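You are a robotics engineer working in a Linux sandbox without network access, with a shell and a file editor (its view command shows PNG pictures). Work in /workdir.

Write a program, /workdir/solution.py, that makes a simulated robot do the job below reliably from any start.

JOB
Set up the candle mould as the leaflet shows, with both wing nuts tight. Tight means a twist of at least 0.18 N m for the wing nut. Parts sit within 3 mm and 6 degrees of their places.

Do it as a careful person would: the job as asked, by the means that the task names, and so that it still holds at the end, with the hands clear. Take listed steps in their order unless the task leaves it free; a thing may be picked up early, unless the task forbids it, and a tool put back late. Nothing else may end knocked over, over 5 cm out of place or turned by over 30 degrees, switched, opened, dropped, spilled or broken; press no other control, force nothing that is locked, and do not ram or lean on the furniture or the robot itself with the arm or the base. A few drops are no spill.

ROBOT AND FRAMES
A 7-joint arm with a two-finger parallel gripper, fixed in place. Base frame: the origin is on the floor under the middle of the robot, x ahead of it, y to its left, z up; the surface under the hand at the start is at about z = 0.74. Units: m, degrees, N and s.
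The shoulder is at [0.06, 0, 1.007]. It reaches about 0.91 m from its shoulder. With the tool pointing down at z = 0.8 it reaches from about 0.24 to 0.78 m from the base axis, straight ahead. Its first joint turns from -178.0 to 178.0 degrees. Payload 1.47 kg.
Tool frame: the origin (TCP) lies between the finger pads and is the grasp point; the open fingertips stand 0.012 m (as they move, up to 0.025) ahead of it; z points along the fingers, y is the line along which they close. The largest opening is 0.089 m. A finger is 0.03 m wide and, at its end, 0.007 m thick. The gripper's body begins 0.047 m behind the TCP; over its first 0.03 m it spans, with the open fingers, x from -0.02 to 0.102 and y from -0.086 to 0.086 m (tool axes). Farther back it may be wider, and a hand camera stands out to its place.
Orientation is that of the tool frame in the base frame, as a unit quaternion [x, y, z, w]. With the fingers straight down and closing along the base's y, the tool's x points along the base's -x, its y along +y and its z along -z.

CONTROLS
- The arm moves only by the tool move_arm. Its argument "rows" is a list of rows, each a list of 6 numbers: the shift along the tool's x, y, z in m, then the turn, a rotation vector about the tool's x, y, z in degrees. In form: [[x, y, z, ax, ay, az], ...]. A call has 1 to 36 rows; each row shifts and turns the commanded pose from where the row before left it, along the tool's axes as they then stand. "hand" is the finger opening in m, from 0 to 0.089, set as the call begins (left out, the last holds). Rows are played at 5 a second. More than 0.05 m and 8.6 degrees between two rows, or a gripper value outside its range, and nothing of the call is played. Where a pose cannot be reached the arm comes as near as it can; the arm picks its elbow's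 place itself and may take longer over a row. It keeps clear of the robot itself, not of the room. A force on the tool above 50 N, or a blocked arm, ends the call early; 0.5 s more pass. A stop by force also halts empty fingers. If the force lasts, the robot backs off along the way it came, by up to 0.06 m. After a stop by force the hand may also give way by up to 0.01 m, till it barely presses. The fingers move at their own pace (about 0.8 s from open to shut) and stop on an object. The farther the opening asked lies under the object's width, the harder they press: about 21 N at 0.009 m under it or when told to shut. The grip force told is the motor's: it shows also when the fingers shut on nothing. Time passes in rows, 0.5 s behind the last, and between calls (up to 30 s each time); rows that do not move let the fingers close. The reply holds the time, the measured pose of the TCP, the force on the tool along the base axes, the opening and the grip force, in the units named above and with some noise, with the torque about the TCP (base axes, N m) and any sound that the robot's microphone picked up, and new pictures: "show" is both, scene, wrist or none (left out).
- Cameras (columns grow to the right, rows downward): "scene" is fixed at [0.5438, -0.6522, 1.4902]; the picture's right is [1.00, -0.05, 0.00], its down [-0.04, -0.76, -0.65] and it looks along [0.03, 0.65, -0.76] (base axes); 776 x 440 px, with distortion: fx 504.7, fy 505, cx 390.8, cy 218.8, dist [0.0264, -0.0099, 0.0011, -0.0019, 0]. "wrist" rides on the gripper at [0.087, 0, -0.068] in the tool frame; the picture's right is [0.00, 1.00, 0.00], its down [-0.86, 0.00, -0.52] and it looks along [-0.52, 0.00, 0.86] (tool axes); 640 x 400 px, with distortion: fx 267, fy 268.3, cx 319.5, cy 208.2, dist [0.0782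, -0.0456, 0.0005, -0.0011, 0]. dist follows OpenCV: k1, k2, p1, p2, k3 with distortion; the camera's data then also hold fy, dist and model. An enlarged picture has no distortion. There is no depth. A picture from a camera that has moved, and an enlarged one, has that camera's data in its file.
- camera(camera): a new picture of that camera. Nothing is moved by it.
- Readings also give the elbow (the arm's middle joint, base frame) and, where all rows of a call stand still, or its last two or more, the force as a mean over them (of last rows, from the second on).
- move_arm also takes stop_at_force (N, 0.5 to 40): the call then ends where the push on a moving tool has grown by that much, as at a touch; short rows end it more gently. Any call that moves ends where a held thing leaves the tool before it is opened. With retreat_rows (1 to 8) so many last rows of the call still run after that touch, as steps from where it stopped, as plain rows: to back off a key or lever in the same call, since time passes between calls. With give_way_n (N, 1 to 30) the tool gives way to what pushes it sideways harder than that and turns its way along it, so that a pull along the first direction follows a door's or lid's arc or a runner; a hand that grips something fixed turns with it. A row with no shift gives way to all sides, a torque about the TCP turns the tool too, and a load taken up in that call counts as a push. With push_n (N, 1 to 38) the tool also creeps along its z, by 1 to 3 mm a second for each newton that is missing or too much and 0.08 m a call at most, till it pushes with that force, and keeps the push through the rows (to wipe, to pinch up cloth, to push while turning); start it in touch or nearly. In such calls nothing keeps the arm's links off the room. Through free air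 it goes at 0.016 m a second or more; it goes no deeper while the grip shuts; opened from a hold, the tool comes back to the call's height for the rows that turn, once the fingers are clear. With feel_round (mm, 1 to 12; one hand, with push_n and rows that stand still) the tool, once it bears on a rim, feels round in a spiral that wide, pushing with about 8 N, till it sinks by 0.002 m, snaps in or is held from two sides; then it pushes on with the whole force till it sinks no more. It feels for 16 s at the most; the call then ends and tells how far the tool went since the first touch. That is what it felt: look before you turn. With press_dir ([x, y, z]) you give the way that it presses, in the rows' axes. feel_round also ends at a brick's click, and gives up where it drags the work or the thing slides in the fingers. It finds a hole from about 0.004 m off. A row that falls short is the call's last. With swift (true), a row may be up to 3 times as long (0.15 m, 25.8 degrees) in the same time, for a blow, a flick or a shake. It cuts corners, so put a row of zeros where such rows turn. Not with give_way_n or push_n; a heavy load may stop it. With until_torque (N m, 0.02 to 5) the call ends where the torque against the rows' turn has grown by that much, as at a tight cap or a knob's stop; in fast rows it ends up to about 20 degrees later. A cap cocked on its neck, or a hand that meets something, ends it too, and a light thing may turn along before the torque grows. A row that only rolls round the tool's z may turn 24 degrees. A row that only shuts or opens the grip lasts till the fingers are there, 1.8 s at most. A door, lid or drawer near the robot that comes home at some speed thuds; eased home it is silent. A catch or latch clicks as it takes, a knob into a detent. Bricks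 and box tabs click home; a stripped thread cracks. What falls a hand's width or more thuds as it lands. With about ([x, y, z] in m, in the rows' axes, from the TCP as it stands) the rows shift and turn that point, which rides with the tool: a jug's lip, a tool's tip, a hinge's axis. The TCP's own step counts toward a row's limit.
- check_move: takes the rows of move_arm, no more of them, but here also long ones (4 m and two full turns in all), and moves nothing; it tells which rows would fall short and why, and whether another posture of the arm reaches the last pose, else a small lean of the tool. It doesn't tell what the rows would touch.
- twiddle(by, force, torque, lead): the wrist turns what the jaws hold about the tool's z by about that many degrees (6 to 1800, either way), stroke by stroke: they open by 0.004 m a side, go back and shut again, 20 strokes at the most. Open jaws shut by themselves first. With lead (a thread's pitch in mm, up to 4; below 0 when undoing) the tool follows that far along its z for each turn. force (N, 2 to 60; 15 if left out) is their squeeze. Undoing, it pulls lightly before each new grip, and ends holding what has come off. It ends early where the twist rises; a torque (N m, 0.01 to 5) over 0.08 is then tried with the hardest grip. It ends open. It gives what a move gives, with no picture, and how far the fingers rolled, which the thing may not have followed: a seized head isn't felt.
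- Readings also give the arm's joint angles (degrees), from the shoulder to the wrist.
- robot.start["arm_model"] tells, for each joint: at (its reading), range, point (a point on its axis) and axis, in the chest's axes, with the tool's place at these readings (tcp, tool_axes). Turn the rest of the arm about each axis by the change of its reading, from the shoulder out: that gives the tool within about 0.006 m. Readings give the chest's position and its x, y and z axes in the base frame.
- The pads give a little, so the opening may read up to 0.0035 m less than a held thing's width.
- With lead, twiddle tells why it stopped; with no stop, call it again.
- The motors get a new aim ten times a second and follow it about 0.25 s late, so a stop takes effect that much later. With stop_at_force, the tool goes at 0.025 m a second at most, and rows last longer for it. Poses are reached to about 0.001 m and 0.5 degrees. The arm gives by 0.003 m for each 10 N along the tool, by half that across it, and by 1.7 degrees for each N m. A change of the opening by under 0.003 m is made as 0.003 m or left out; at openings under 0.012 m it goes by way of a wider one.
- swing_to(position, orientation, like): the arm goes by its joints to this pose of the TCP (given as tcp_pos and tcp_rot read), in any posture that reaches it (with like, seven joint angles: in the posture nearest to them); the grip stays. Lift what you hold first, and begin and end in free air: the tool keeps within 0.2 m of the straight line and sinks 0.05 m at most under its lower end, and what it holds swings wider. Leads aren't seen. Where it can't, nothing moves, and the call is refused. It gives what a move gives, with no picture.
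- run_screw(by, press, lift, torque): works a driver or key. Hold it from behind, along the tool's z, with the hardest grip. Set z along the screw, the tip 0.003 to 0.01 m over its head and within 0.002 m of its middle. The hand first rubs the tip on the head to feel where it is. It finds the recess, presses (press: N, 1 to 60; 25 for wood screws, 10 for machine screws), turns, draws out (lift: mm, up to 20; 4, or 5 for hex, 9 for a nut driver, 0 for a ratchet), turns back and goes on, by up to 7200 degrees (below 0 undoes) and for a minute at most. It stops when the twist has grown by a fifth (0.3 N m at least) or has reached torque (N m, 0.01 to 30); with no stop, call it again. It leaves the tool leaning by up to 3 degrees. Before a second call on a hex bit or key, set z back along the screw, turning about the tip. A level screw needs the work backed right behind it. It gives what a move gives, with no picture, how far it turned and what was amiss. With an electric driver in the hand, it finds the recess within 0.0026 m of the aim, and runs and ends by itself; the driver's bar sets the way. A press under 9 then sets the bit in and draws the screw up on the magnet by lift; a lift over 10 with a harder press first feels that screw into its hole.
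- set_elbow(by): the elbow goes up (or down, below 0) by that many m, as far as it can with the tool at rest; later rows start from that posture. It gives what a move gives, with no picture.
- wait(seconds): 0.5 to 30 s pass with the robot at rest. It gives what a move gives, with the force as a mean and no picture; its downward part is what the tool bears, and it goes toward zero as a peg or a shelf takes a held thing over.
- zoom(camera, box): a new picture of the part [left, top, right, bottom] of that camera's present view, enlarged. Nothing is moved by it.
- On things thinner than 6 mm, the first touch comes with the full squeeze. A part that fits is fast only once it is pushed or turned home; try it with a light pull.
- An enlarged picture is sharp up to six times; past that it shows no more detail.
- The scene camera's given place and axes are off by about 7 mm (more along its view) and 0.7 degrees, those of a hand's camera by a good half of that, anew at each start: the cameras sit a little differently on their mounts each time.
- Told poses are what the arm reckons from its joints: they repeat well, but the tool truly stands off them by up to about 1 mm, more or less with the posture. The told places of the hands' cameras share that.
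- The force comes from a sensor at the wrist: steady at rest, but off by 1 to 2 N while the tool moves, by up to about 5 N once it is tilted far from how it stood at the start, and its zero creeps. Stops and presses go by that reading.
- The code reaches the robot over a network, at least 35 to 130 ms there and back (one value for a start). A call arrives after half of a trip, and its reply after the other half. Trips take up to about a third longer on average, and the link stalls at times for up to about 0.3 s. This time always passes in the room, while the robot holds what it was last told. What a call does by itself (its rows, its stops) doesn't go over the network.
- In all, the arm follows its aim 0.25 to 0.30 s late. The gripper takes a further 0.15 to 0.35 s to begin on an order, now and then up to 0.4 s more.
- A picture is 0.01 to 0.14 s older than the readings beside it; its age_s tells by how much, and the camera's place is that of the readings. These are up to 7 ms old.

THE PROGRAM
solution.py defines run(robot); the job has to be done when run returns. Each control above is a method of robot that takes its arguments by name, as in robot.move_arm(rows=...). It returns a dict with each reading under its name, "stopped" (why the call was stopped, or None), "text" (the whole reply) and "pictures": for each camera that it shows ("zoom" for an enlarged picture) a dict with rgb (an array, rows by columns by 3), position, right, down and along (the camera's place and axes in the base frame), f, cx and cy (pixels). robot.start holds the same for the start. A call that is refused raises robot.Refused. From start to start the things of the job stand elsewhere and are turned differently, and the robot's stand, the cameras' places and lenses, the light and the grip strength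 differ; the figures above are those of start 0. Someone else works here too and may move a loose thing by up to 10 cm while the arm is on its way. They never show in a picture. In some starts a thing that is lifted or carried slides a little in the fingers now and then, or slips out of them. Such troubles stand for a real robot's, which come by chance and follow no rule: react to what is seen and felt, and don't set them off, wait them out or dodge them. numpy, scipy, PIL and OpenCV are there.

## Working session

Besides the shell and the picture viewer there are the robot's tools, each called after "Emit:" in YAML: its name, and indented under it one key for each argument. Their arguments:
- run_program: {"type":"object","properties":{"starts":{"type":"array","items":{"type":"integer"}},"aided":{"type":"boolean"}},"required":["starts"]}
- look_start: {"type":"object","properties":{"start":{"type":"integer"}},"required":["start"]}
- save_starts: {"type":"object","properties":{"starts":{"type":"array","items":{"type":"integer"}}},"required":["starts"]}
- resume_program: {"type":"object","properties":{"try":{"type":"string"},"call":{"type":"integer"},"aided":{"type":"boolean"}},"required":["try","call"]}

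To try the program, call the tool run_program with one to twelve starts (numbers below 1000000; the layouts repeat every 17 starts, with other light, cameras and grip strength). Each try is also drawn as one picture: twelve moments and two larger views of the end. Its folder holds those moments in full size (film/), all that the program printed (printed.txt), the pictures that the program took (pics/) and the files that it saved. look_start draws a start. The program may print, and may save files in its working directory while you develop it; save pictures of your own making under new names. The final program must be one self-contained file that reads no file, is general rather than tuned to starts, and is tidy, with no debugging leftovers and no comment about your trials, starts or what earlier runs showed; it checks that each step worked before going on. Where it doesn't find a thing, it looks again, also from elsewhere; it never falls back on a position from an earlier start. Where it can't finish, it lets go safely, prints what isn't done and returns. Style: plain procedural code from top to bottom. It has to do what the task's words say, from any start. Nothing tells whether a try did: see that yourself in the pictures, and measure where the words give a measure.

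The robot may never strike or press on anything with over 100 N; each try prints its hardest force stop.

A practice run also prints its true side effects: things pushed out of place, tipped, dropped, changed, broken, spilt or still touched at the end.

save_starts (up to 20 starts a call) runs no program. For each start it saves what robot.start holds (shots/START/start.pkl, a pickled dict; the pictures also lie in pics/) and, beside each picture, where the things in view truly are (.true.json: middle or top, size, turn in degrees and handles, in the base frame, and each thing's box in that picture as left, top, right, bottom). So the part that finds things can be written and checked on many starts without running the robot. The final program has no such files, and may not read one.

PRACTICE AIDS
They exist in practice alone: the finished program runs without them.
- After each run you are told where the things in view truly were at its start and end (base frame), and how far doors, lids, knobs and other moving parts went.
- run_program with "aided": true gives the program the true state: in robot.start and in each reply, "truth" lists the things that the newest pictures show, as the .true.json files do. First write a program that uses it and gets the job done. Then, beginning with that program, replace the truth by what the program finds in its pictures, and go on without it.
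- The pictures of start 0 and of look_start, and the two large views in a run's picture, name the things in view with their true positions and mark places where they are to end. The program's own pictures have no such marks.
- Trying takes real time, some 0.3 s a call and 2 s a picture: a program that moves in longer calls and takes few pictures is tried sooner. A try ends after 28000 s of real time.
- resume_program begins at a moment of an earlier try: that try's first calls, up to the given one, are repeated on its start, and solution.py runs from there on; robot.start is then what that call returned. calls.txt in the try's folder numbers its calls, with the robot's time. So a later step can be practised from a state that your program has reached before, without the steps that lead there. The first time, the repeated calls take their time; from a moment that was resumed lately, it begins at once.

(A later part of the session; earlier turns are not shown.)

View /workdir/m.png

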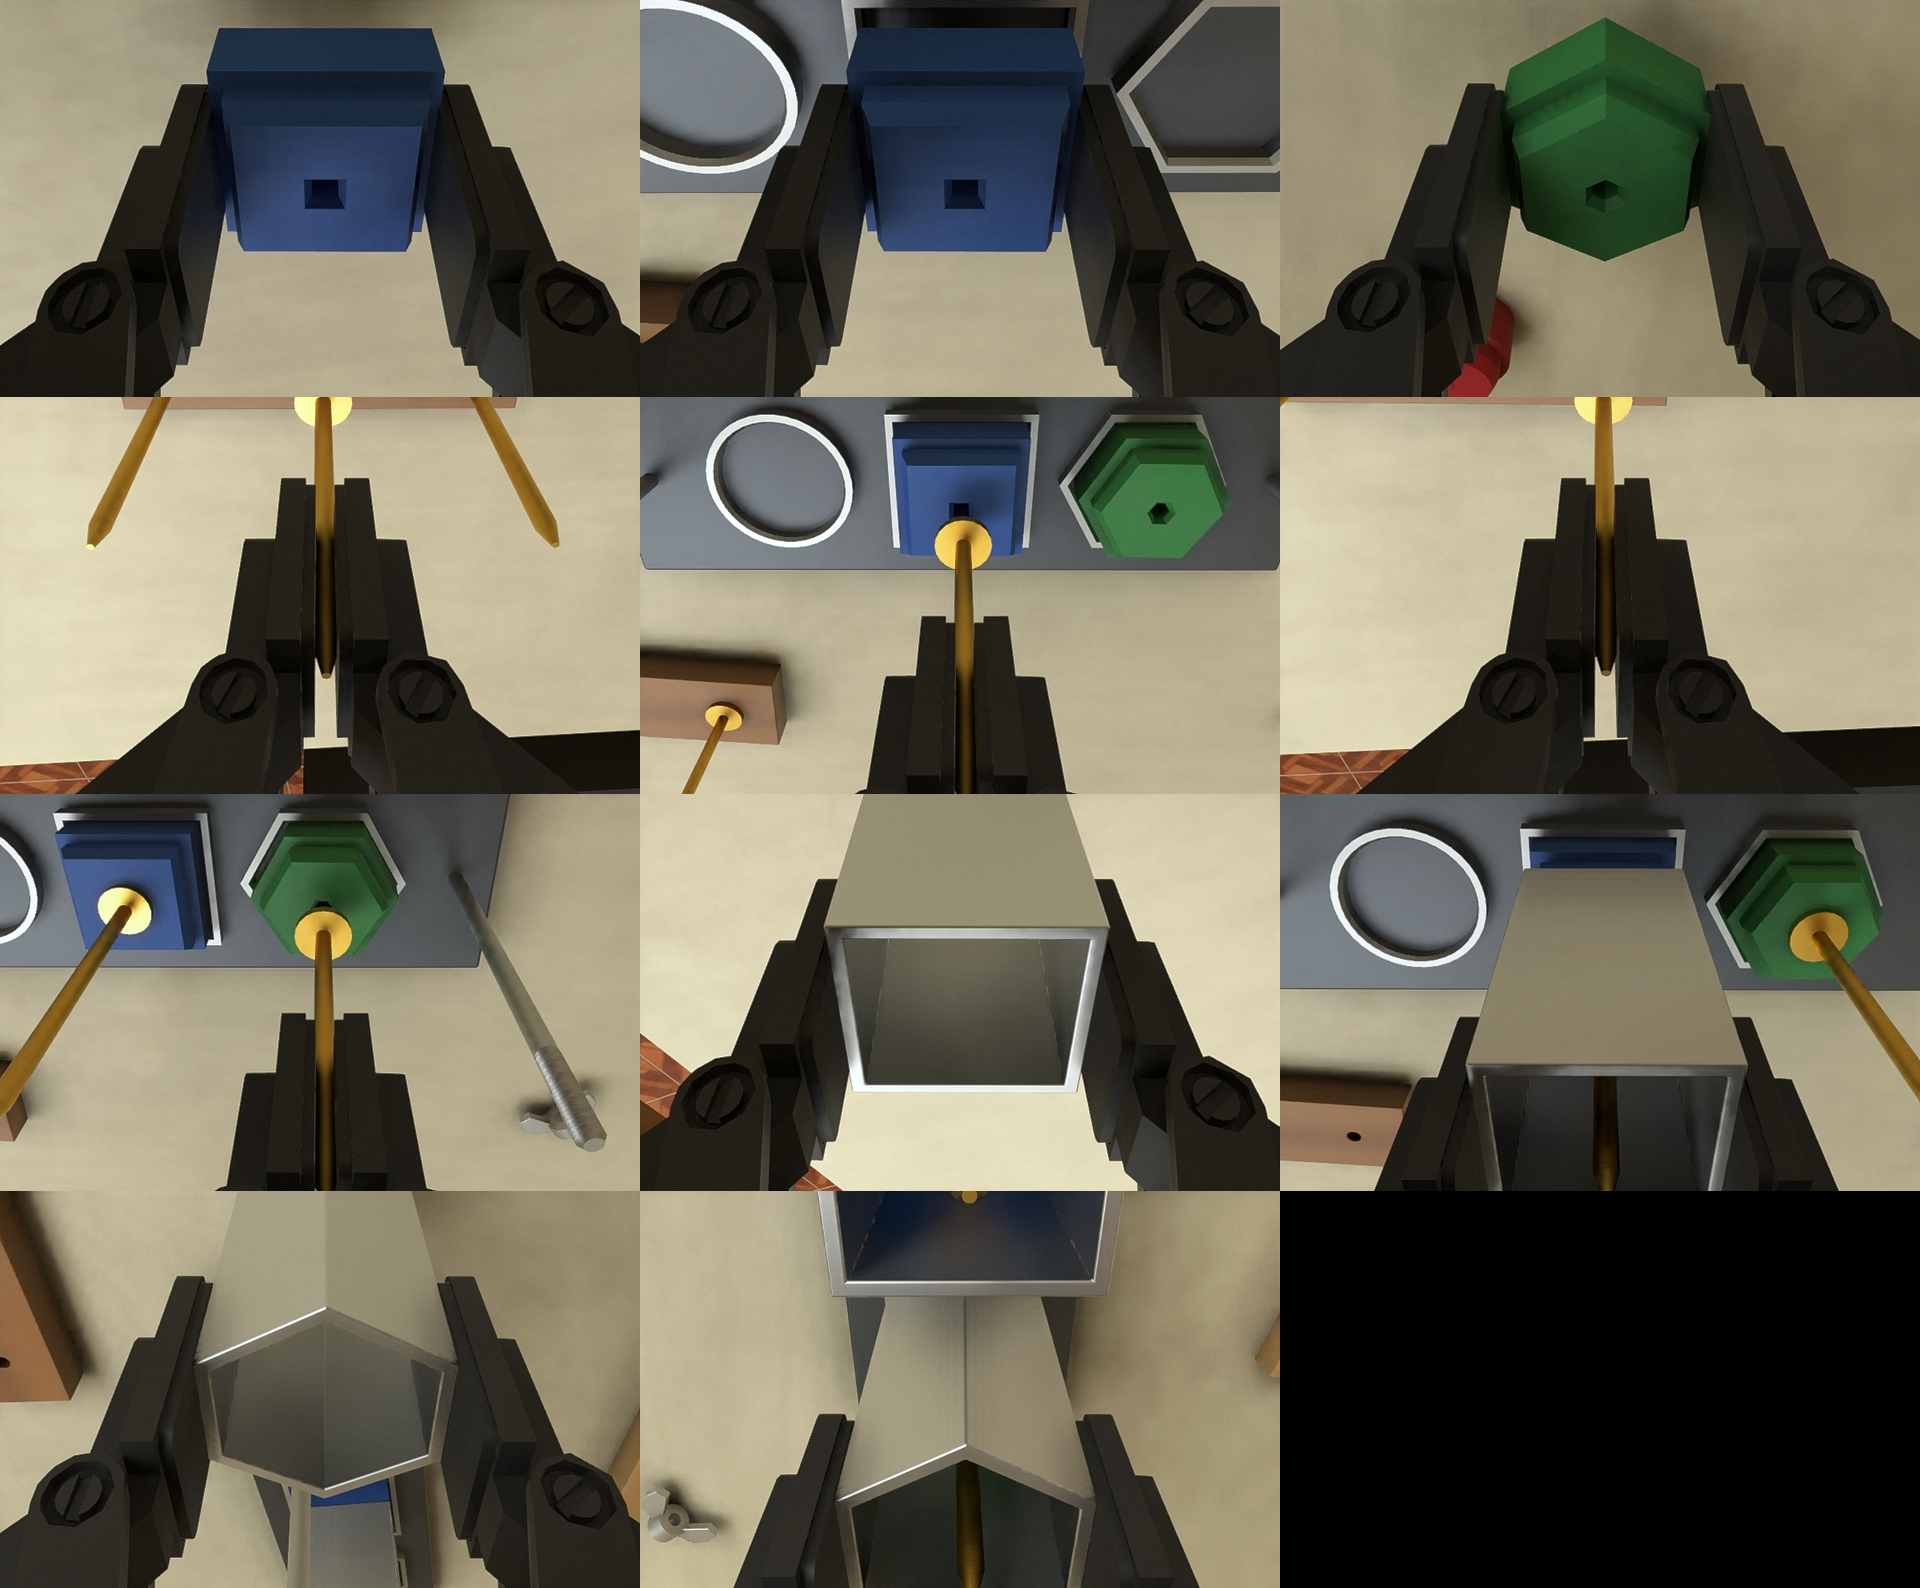

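```bash
cd /workdir && ls && cat src/a_models.py
```

```text
cal.pkl
data
dims.json
exp1.py
exp2.py
l.py
lay.py
lay_a.png
lay_b.png
layouts.json
lib0.py
m.png
m1.py
m2.py
measure.py
mont.py
o1.txt
o2.txt
pics
runs
sheet.py
shots
solution.py
src
start0
t1.py
t2.py
t3.py
t4.py
tv.py
vis0.py
"""Sets up the candle mould: seals, wick pins, tubes, bridge, wing nuts.

Poses are 4x4 matrices in the base frame, in metres; model sizes are in millimetres.
Every thing is found by fitting its model's edges to pictures of the wrist camera.
"""
import cv2
import numpy as np
from scipy.spatial.transform import Rotation

inv = np.linalg.inv
norm = np.linalg.norm

TABLE = 0.74
SHOULDER = np.array([0.06, 0.0, 1.007])
SIDES = {'round': 32, 'square': 4, 'six-sided': 6}
SEAT_X = {'round': -68, 'square': 0, 'six-sided': 68}
STUD_X = (-119, 119)

S = {}       # the robot, its last reading, the commanded pose, the camera's correction
THINGS = {}  # name: kind, pose, and whether it is seated on the mould


# ---------------------------------------------------------------- geometry

def shift(x=0.0, y=0.0, z=0.0):
    T = np.eye(4)
    T[:3, 3] = x, y, z
    return T


def turn(x=0.0, y=0.0, z=0.0):
    T = np.eye(4)
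    T[:3, :3] = Rotation.from_rotvec([x, y, z], degrees=True).as_matrix()
    return T


def apply(T, P):
    return P @ np.swapaxes(T[..., :3, :3], -1, -2) + (T[:3, 3] if T.ndim == 2 else T[..., None, :3, 3])


def placed(T, p):
    T = T.copy()
    T[:3, 3] = p
    return T


def unit(v):
    return v / np.maximum(norm(v, axis=-1, keepdims=True), 1e-12)


def rotvec(T):
    return Rotation.from_matrix(T[:3, :3]).as_rotvec(degrees=True)


def azimuth(p):
    return np.degrees(np.arctan2(p[1] - SHOULDER[1], p[0] - SHOULDER[0]))


# ---------------------------------------------------------------- models

def lathe(profile, n, x=0):
    """A closed (apothem, height) profile swept round an n-gon: vertices and quads."""
    k = 1 / np.cos(np.pi / n) if n <= 6 else 1.0
    angles = (np.arange(n) + 0.5 * (n == 4)) * 2 * np.pi / n
    V = [[x + k * r * np.cos(a), k * r * np.sin(a), z] for r, z in profile for a in angles]
    m = len(profile)
    F = [[i * n + j, i * n + (j + 1) % n, (i + 1) % m * n + (j + 1) % n, (i + 1) % m * n + j]
         for i in range(m) for j in range(n)]
    return np.array(V), np.array(F)


def ring(inner, outer, low, high, n, x=0):
    return lathe([(inner, low), (outer, low), (outer, high), (inner, high)], n, x)


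def box(xs, ys, zs):
    (x0, x1), (y0, y1) = sorted(xs), sorted(ys)
    V = [[x, y, z] for z in sorted(zs) for x, y in ((x0, y0), (x1, y0), (x1, y1), (x0, y1))]
    return np.array(V, float), np.array([[3, 2, 1, 0], [4, 5, 6, 7], [0, 1, 5, 4],
                                         [1, 2, 6, 5], [2, 3, 7, 6], [3, 0, 4, 7]])


def wing(side):
    outline = [(6.3, 2.5), (15.8, 5.4), (19.6, 12), (18.7, 18.7), (13.2, 19.6), (6.1, 8.7)]
    V = [[side * x, side * y, z] for y in (-2.25, 2.25) for x, z in outline]
    F = [[j, j + 6, (j + 1) % 6 + 6, (j + 1) % 6] for j in range(6)]
    return np.array(V), np.array(F + [[0, 1, 2, 3], [0, 3, 4, 5], [9, 8, 7, 6], [11, 10, 9, 6]])


def hole_mark(radius, z, x):
    return ring(radius, radius + 0.01, z - 0.01, z + 0.01, 16, x)


def mesh(pieces):
    starts = np.cumsum([0] + [len(V) for V, _ in pieces])
    V = np.vstack([V for V, _ in pieces]) / 1000
    F = np.vstack([F + s for (_, F), s in zip(pieces, starts)])
    N = np.cross(V[F[:, 2]] - V[F[:, 0]], V[F[:, 3]] - V[F[:, 1]])
    F, N = F[norm(N, axis=1) > 1e-12], unit(N[norm(N, axis=1) > 1e-12])
    faces_at = {}
    for i, face in enumerate(F.tolist()):
        for a, b in zip(face, face[1:] + face[:1]):
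            faces_at.setdefault((min(a, b), max(a, b)), []).append(i)
    E = np.array([[*ends, faces[0], faces[-1]] for ends, faces in faces_at.items()])
    E = E[norm(V[E[:, 0]] - V[E[:, 1]], axis=1) > 1e-4]
    sharp = (N[E[:, 2]] * N[E[:, 3]]).sum(1) < np.cos(np.radians(25))
    return dict(V=V, F=F, N=N, E=E, sharp=sharp, pieces=np.split(V, starts[1:-1]),
                middle=(V.min(0) + V.max(0)) / 2, radius=norm(np.ptp(V, axis=0)) / 2)


def surface(m, gap):
    """Points over a mesh's faces, at most gap apart."""
    points = []
    for a, b, c, d in m['V'][m['F']]:
        u = np.linspace(0, 1, 2 + int(max(norm(b - a), norm(c - d)) / gap))[:, None, None]
        v = np.linspace(0, 1, 2 + int(max(norm(d - a), norm(c - b)) / gap))[:, None]
        points.append(((a + u * (b - a)) * (1 - v) + (d + u * (c - d)) * v).reshape(-1, 3))
    points = np.vstack(points)
    return points[np.unique(np.round(points * 2 / gap), axis=0, return_index=True)[1]]


def model(pieces, rests, period):
    """rests: the ways it can lie on the table, the usual one first; period: its symmetry in yaw."""
    m = mesh(pieces)
    m['rests'] = [shift(z=-apply(T, m['V'])[:, 2].min()) @ placed(T, -apply(T, m['middle']) * [1, 1, 0])
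                  if i or period == 0 else T for i, T in enumerate(rests)]
    return dict(m, period=period or 360, fine=surface(m, 0.002), coarse=surface(m, 0.008))


def build_models():
    upright = np.eye(4)
    stud = [(0, 15), (3, 15), (3, 138), (2.4, 139), (0, 139)]
    shaft = [(0, 15), (2.4, 15), (2.4, 100), (0.75, 106), (0, 106)]
    V, F = box((0, 297), (-210, 210), (-1, 0))
    models = {
        'base': model([box((-134.5, 134.5), (-42, 42), (3, 15))]
                      + [ring(24.4, 27.1, 15, 21.2, SIDES[s], SEAT_X[s]) for s in SIDES]
                      + [lathe(stud, 16, x) for x in STUD_X], [upright], 360),
        'leaflet': model([(apply(turn(y=-LEAN), V) + [0, 0, 4], F)], [upright], 360),
        'block': model([box((-75, 75), (-22, 22), (0, 16))], [upright], 180),
        'bridge': model([box((-132.8, 132.8), (-10, 10), (0, 14))]
                        + [hole_mark(3.4, z, x) for x in (*STUD_X, *SEAT_X.values()) for z in (0, 14)],
                        [upright, turn(x=90)], 180),
        'pin': model([lathe(shaft, 16), ring(0, 9, 12, 15, 24), ring(0, 2.4, 0, 12, 16)],
                     [turn(y=95.2)], 0),
        'nut': model([ring(3.3, 8, 0, 9, 24), wing(1), wing(-1)],
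                     [turn(x=90), turn(x=107), turn(x=90) @ turn(z=17), turn(x=90) @ turn(z=-17),
                      upright, turn(x=180)], 0)}
    seal = [(2.75, 0), (23, 0), (23, 16), (19.6, 16), (19.6, 21), (17.6, 25), (4.15, 25), (2.75, 23)]
    for shape, n in SIDES.items():
        period = 360 // n if n <= 6 else 10
        models[shape + ' seal'] = model([lathe(seal, n)], [upright, turn(x=180), turn(x=90)], period)
        models[shape + ' tube'] = model([ring(20.05, 22.95, 0, 80, n)], [upright, turn(x=90)], period)
    return models


LEAN = 60
MODELS = build_models()


def reach_of_tips(width):
    """How far the fingertips stand ahead of the TCP at this opening."""
    return np.sqrt(0.055 ** 2 - (width / 2 - 0.009) ** 2) - 0.030


def hand_model(width):
    key = 'hand', round(width * 1000)
    if key not in MODELS:
        y, tip = key[1] / 2, 1000 * reach_of_tips(width)
        pieces = [box((-33, 33), (-52, 52), (-150, -60)), box((-26, 26), (-40, 40), (-60, -47)),
                  box((-53, -28), (-17, 17), (-125, -83))]
        for s in (-1, 1):
            pieces += [box((-15, 15), (s * y, s * (y + 7.5)), (tip - 18, tip)),
                       box((-16, 16), (s * y, s * (y + 14)), (tip - 42, tip - 18)),
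                       box((-17, 17), (s * y, s * (y + 23)), (tip - 54, tip - 42)),
                       box((-17, 17), (s * y, s * (y + 34)), (tip - 70, tip - 54)),
                       box((-13, 13), (s * 20, s * (56 + 0.68 * y)), (-100, tip - 61))]
        camera = [box((68, 106), (-19, 19), (-90, -50)), box((30, 80), (-8, 8), (-125, -82)),
                  ring(0, 46, -270, -140, 12)]
        MODELS[key] = dict(mesh(pieces), coarse=surface(mesh(pieces + camera), 0.008))
    return MODELS[key]
```

```bash
cd /workdir && cat src/b_vision.py && cat t4.py && cat tv.py
```

```text
# ---------------------------------------------------------------- fitting models to pictures

def picture_record(view, tool, width):
    told = np.eye(4)
    told[:3] = np.array([view['right'], view['down'], view['along'], view['position']]).T
    image = cv2.GaussianBlur(np.log(view['rgb'].astype(np.float32) + 25), (0, 0), 0.9)
    grain = np.median(norm(image[:, 2:] - image[:, :-2], axis=2)) / 2
    return dict(image=image, floor=max(0.005, 2 * grain), tool=tool, mount=inv(tool) @ told,
                width=width, f=view['f'], centre=np.array([view['cx'], view['cy']]))


def camera_pose(pic):
    return pic['tool'] @ S['mount_error'] @ pic['mount']


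def project(pic, P):
    Q = apply(inv(camera_pose(pic)), P)
    return Q[..., :2] / np.maximum(Q[..., 2:], 0.01) * pic['f'] + pic['centre']


def hidden(m, eye, P):
    """Which of the points P the mesh hides from the eye, all in the mesh's frame."""
    height = ((eye - m['V'][m['F'][:, 0]]) * m['N']).sum(1)
    corners, rays = m['V'][m['F'][height > 0]] - eye, P - eye
    behind = rays @ m['N'][height > 0].T + height[height > 0] < -1.5e-4
    for i in range(4):
        behind &= rays @ np.cross(corners[:, i], corners[:, (i + 1) % 4]).T <= 1e-14
    return behind.any(1)


def outline(m, eye, gap):
    """Points on the edges of a mesh that the eye sees, gap radians apart, and the edges' directions."""
    V, E = m['V'], m['E']
    front = ((eye - V[m['F'][:, 0]]) * m['N']).sum(1) > 0
    a, b = front[E[:, 2]], front[E[:, 3]]
    E = E[(a != b) | (a & b & m['sharp'])]
    start, step = V[E[:, 0]], V[E[:, 1]] - V[E[:, 0]]
    ends = np.cumsum(norm(unit(start - eye) - unit(start + step - eye), axis=1))
    at = np.arange(gap / 2, ends[-1], gap)
    i = np.searchsorted(ends, at)
    P = start[i] + step[i] * (1 - (ends[i] - at) / np.diff(ends, prepend=0)[i])[:, None]
    seen = ~hidden(m, eye, P)
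    return P[seen], unit(step[i][seen])


def visible_edges(pic, kind, pose, covers):
    """The thing's edge points that the picture shows: places, pixels and normals in the picture."""
    eye = camera_pose(pic)[:3, 3]
    P, D = outline(MODELS[kind], apply(inv(pose), eye), 4 / pic['f'])
    P, D = apply(pose, P), D @ pose[:3, :3].T
    u = project(pic, P)
    seen = ((u > 5) & (u < np.array(pic['image'].shape[1::-1]) - 6)).all(1)
    for m, T in [(hand_model(pic['width']), pic['tool'])] + covers:
        to_middle, rays = apply(T, m['middle']) - eye, unit(P - eye)
        near = seen & (norm(np.cross(rays, to_middle), axis=1) < m['radius'])
        if near.any():
            seen[near] = ~hidden(m, apply(inv(T), eye), apply(inv(T), P[near]))
    return P[seen], u[seen], unit(project(pic, P + 1e-4 * D) - u)[seen, ::-1] * [1, -1]


def nearest_edges(pic, u, normals, reach):
    """Looks along each normal for the picture's edge: its offset in pixels and a weight."""
    k = np.arange(-reach - 2, reach + 3)
    profile = 0
    for aside in (-2, 0, 2):
        xy = (u + aside * normals[:, ::-1] * [1, -1])[:, None] + k[:, None] * normals[:, None]
        profile = profile + cv2.remap(pic['image'], xy.astype(np.float32), None, cv2.INTER_LINEAR,
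                                      borderMode=cv2.BORDER_REPLICATE) / 3
    slope = norm(profile[:, 2:] - profile[:, :-2], axis=2) / 2
    mid, k = slope[:, 1:-1], k[2:-2]
    weight = (mid >= slope[:, :-2]) * (mid > slope[:, 2:]) * mid ** 2 / (mid ** 2 + (2 * pic['floor']) ** 2)
    i, j = np.arange(len(u)), np.argmax(weight * mid ** 0.25 * np.exp(-1.4 * (k / reach) ** 2), axis=1)
    left, top, right = slope[i, j], slope[i, j + 1], slope[i, j + 2]
    between = np.clip(0.5 * (left - right) / np.minimum(left - 2 * top + right, -1e-9), -0.5, 0.5)
    return k[j] + between, weight[i, j]


def twist(step, axes, about):
    """The motion that shifts by step[:3] mm and turns by step[3:] degrees along the axes, about a point."""
    frame = placed(axes, about)
    return frame @ shift(*step[:3] / 1000) @ turn(*step[3:]) @ inv(frame)


def covering(*but):
    return [(MODELS[t['kind']], t['pose']) for name, t in THINGS.items()
            if name not in but and t['pose'] is not None]


def fit(pics, kind, pose, play, span, covers, axes=np.eye(4), mount_play=None):
    """Moves the pose, by about play (mm and degrees along the axes), till the model's edges lie on the
    pictures' edges, which may be span metres away. With mount_play the camera's mount is fitted too.
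    Returns the pose and the share of its visible edges that the pictures bear out."""
    sigma = np.array([*play, *(mount_play or [1e-4] * 6)], float)
    moved, middle = np.zeros(12), MODELS[kind]['middle']
    for part in (1, 1, 0.6, 0.4, 0.25, 0.15, 0.1, 0.05):
        J, offsets, weights, scales = [], [], [], []
        for pic in pics:
            P, u, normals = visible_edges(pic, kind, pose, covers)
            if len(P) < 5:
                continue
            camera = camera_pose(pic)
            Q = apply(inv(camera), P)
            reach = int(np.clip(span * part * pic['f'] / np.median(Q[:, 2]), 2, 40))
            offset, weight = nearest_edges(pic, u, normals, reach)
            g = np.column_stack([normals, -(normals * Q[:, :2]).sum(1) / Q[:, 2]]) * pic['f'] / Q[:, 2:]
            g = g @ camera[:3, :3].T
            A, B = axes[:3, :3], pic['tool'][:3, :3]
            J.append(np.hstack([g @ A / 1000, np.radians(np.cross(P - apply(pose, middle), g) @ A),
                                -g @ B / 1000, -np.radians(np.cross(P - camera[:3, 3], g) @ B)]))
            offsets.append(offset)
            weights.append(weight)
            scales.append(np.full(len(P), max(0.7, reach / 4)))
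        if not J:
            return pose, 0.0
        J, offsets, weights, scales = map(np.concatenate, (J, offsets, weights, scales))
        step = np.zeros(12)
        for width in (3, 2, 1.5, 1, 1):
            w = 0.1 * weights / scales ** 2 / (1 + ((offsets - J @ step) / scales / width) ** 2)
            step = np.linalg.solve(J.T @ (J * w[:, None]) + np.diag(sigma ** -2),
                                   J.T @ (w * offsets) - moved / sigma ** 2)
        moved += step
        pose = twist(step[:6], axes, apply(pose, middle)) @ pose
        if mount_play:
            S['mount_error'] = twist(step[6:], np.eye(4), LENS) @ S['mount_error']
    return pose, support(pics, kind, pose, covers)[0]


def support(pics, kind, pose, covers):
    """The share of the thing's visible edge points at which the pictures have a like edge, and their number."""
    agree = []
    for pic in pics:
        P, u, normals = visible_edges(pic, kind, pose, covers)
        if len(P) >= 5:
            slack = max(1.0, 0.0005 * pic['f'] / norm(P.mean(0) - camera_pose(pic)[:3, 3]))
            offset, weight = nearest_edges(pic, u, normals, int(slack) + 1)
            at = (u + offset[:, None] * normals)[None].astype(np.float32)
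            c, s = cv2.remap(edge_field(pic), at, None, cv2.INTER_LINEAR)[0].T
            along = (c * (normals[:, 0] ** 2 - normals[:, 1] ** 2) + s * 2 * normals.prod(1)) / (np.hypot(c, s) + 1e-9)
            agree.append(weight * (abs(offset) < slack + 0.3) * np.clip(2 * along - 0.7, 0, 1))
    agree = np.concatenate(agree or [[]])
    return agree.sum() / (len(agree) + 10), len(agree)


# ---------------------------------------------------------------- searching for things

def edge_field(pic):
    """The picture's colour gradient with its angle doubled, so that opposite gradients agree."""
    if 'field' not in pic:
        gx, gy = (cv2.Sobel(pic['image'], cv2.CV_32F, *d) / 8 for d in ((1, 0), (0, 1)))
        pic['field'] = np.dstack([(gx * gx - gy * gy).sum(2), 2 * (gx * gy).sum(2)])
    return pic['field']


def edge_rays(pic, covers):
    """Rays to the picture's edges that no known thing explains, and the mask of what is left to see."""
    field = edge_field(pic)
    size = np.sqrt(norm(field, axis=2))
    free = np.zeros(size.shape, np.uint8)
    free[3:-3, 3:-3] = 1
    for m, T in [(hand_model(pic['width']), pic['tool'])] + covers:
        for piece in m['pieces']:
            hull = cv2.convexHull(np.clip(project(pic, apply(T, piece)), -1e4, 1e4).astype(np.int32))
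            cv2.fillConvexPoly(free, hull, 0)
            cv2.polylines(free, [hull], True, 0, 4)
    y, x = np.nonzero(free * (size > pic['floor']))
    angle = np.arctan2(field[y, x, 1], field[y, x, 0]) / 2
    dx, dy = np.round(np.cos(angle)).astype(int), np.round(np.sin(angle)).astype(int)
    ridge = (size[y, x] >= size[y + dy, x + dx]) & (size[y, x] > size[y - dy, x - dx])
    x, y, angle = x[ridge], y[ridge], angle[ridge]
    camera = camera_pose(pic)
    rays = [np.column_stack([(np.column_stack(u) - pic['centre']) / pic['f'], np.ones(len(x))]) @ camera[:3, :3].T
            for u in ((x, y), (x - np.sin(angle), y + np.cos(angle)))]
    weight = size[y, x] ** 2 / (size[y, x] ** 2 + (2.5 * pic['floor']) ** 2)
    ok = rays[0][:, 2] < -0.3
    return dict(pic=pic, free=free, eye=camera[:3, 3], weight=weight[ok], rays=[r[ok] / r[ok, 2:] for r in rays])


def edge_layer(views, corner, shape, cell, z):
    """The views' edges laid onto the level z: per cell, the mean of their doubled directions."""
    total, seen = np.zeros((*shape, 2), np.float32), np.zeros(shape, np.float32)
    for view in views:
        a, b = (view['eye'][:2] + r[:, :2] * (z - view['eye'][2]) for r in view['rays'])
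        i, d = np.round((a - corner) / cell).astype(int), (b - a) @ [1, 1j]
        ok = ((i >= 0) & (i < shape)).all(1)
        vote = (view['weight'] * d * d / abs(d) / cell)[ok]
        layer = np.dstack([np.bincount(i[ok] @ [shape[1], 1], v, shape[0] * shape[1]).reshape(shape)
                           for v in (vote.real, vote.imag)]).astype(np.float32)
        layer = cv2.GaussianBlur(layer, (0, 0), 1.0) * 3.5
        pic = view['pic']
        lens = np.array([[pic['f'], 0, pic['centre'][0]], [0, pic['f'], pic['centre'][1]], [0, 0, 1]])
        grid = np.array([[0, cell, corner[0]], [cell, 0, corner[1]], [0, 0, z], [0, 0, 1]])
        free = cv2.warpPerspective(view['free'], lens @ inv(camera_pose(pic))[:3] @ grid, shape[::-1],
                                   flags=cv2.WARP_INVERSE_MAP | cv2.INTER_NEAREST)
        total += layer * (free / np.maximum(1, norm(layer, axis=2)))[..., None]
        seen += free
    return np.moveaxis(total / (seen + 0.7)[..., None], 2, 0).copy()


def likely_poses(pics, kind, rests, low, high, cell, covers, count):
    """Slides the model's top view over the table between low and high; returns the best places."""
    m = MODELS[kind]
    pad = int(m['radius'] * 1.6 / cell) + 2
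    size = np.ceil((np.array(high) - low) / cell).astype(int)
    corner, shape = np.array(low) - pad * cell, tuple(int(n) for n in size + 2 * pad)
    views = [edge_rays(pic, covers) for pic in pics]
    layers, poses, best, which = {}, [], np.full(size, -1, np.float32), np.zeros(size, int)
    level = 2 * cell
    for rest in rests:
        P, D = outline(m, apply(inv(rest), np.array([0.0007, 0.0011, 10])), max(0.002, m['radius'] / 14) / 10)
        P, D = apply(rest, P), D @ rest[:3, :3].T
        P, D = P[P[:, 2] < 0.1], unit(D[P[:, 2] < 0.1, :2]) @ [1, 1j]
        period = m['period'] if abs(rest[2, 2]) > 0.99 else 360
        step = min(15, np.degrees(2 * cell / norm(P[:, :2], axis=1).max()))
        for yaw in np.linspace(0, period, int(np.ceil(period / step)), endpoint=False):
            cells = np.round(apply(turn(z=yaw), P) / [cell, cell, level]).astype(int) + [pad, pad, 0]
            score = np.zeros(size, np.float32)
            for (i, j, k), d in zip(cells.tolist(), ((D * np.exp(1j * np.radians(yaw))) ** 2).tolist()):
                if k not in layers:
                    layers[k] = edge_layer(views, corner, shape, cell, S['table'] + k * level)
                score += d.real / len(P) * layers[k][0, i:i + size[0], j:j + size[1]]
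                score += d.imag / len(P) * layers[k][1, i:i + size[0], j:j + size[1]]
            which[score > best] = len(poses)
            best = np.maximum(best, score)
            poses.append(turn(z=yaw) @ rest)
    found, apart = [], max(2, int(0.01 / cell))
    for _ in range(count):
        i, j = np.unravel_index(np.argmax(best), best.shape)
        found.append((best[i, j], shift(low[0] + i * cell, low[1] + j * cell, S['table']) @ poses[which[i, j]]))
        best[max(0, i - apart):i + apart + 1, max(0, j - apart):j + apart + 1] = -1
    return found


LENS = np.array([0.087, 0.0, -0.068])
ON_TABLE = (10, 10, 0.1, 0.1, 0.1, 20)
exec(open('tv.py').read())
cal=pickle.load(open('cal.pkl','rb'))
ims=[]
for s in range(102,119):
    sv,bv,T=load(s);base,S['mount_error']=cal[s]
    THINGS.update({k:v for k,v in pickle.load(open(f'data/{s}.things','rb')).items() if 'nut' not in k})
    cell=0.002;corner=np.array(LOW);shape=tuple(int(n) for n in (np.array(HIGH)-LOW)/cell)
    tot=np.zeros(shape,np.float32);seen=tot.copy()
    for p in sv:
        v=edge_rays(p,covering())
        lens = np.array([[p['f'], 0, p['centre'][0]], [0, p['f'], p['centre'][1]], [0, 0, 1]])
        grid = np.array([[0, cell, corner[0]], [cell, 0, corner[1]], [0, 0, 0.748], [0, 0, 1]])
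        H=lens@inv(camera_pose(p))[:3]@grid
        free=cv2.warpPerspective(v['free'],H,shape[::-1],flags=cv2.WARP_INVERSE_MAP|cv2.INTER_NEAREST).astype(np.float32)
        im=cv2.warpPerspective(p['image'],H,shape[::-1],flags=cv2.WARP_INVERSE_MAP|cv2.INTER_LINEAR)
        g=[cv2.Sobel(im,cv2.CV_32F,*d)/8 for d in((1,0),(0,1))]
        z=((g[0]+1j*g[1])**2).sum(2);z=z/(abs(z)+0.03**2)*cv2.erode(free,np.ones((3,3)))
        b=lambda a:cv2.GaussianBlur(a.astype(np.float32),(0,0),4)
        tot+=(b(abs(z))-np.hypot(b(z.real),b(z.imag)));seen+=b(free)
    m=tot/(seen+0.7);mm=m.copy();res=[]
    for k in range(4):
        i,j=np.unravel_index(mm.argmax(),shape);q=corner+[i*cell,j*cell]
        res.append((round(float(m[i,j]),2),int(1e3*min(norm(q-t['centre'][:2]) for t in T if 'nut' in t['name']))));mm[max(0,i-14):i+15,max(0,j-14):j+15]=0
    print(s,res)
    if s in(102,108,109,118): ims.append(np.clip(m[::-1,::-1]*800,0,255))
cv2.imwrite('m.png',np.vstack([np.hstack(ims[:2]),np.hstack(ims[2:])]))
import pickle,sys,time
exec(open('src/a_models.py').read()+open('src/b_vision.py').read())
np.set_printoptions(suppress=True,precision=3,linewidth=200)
def load(s):
    P=pickle.load(open(f'data/{s}.pkl','rb'));T=P[-1];pics=[]
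    for c in P[:-1]:
        tool=np.eye(4);tool[:3,3]=c['tool'][0];tool[:3,:3]=c['tool'][1]
        p=picture_record(c,tool,c['w']);p['rgb']=c['rgb'];pics.append(p)
    S['mount_error']=np.eye(4);S['table']=TABLE;THINGS.clear()
    return pics[:7],pics[7:],T
def overlay(pics,items,out,nc=3,covers=[]):
    ims=[]
    for p in pics:
        a=p['rgb'][:,:,::-1].copy()
        for kind,pose in items:
            for u in visible_edges(p,kind,pose,covers)[1]: a[int(round(u[1])),int(round(u[0]))]=(0,255,255)
        ims.append(a)
    while len(ims)%nc: ims.append(ims[0]*0)
    cv2.imwrite(out,np.vstack([np.hstack(ims[i:i+nc]) for i in range(0,len(ims),nc)]))
def yaw(T): return np.degrees(np.arctan2(T[1,0],T[0,0]))
LOW,HIGH=(0.31,-0.68),(0.97,0.70)
```

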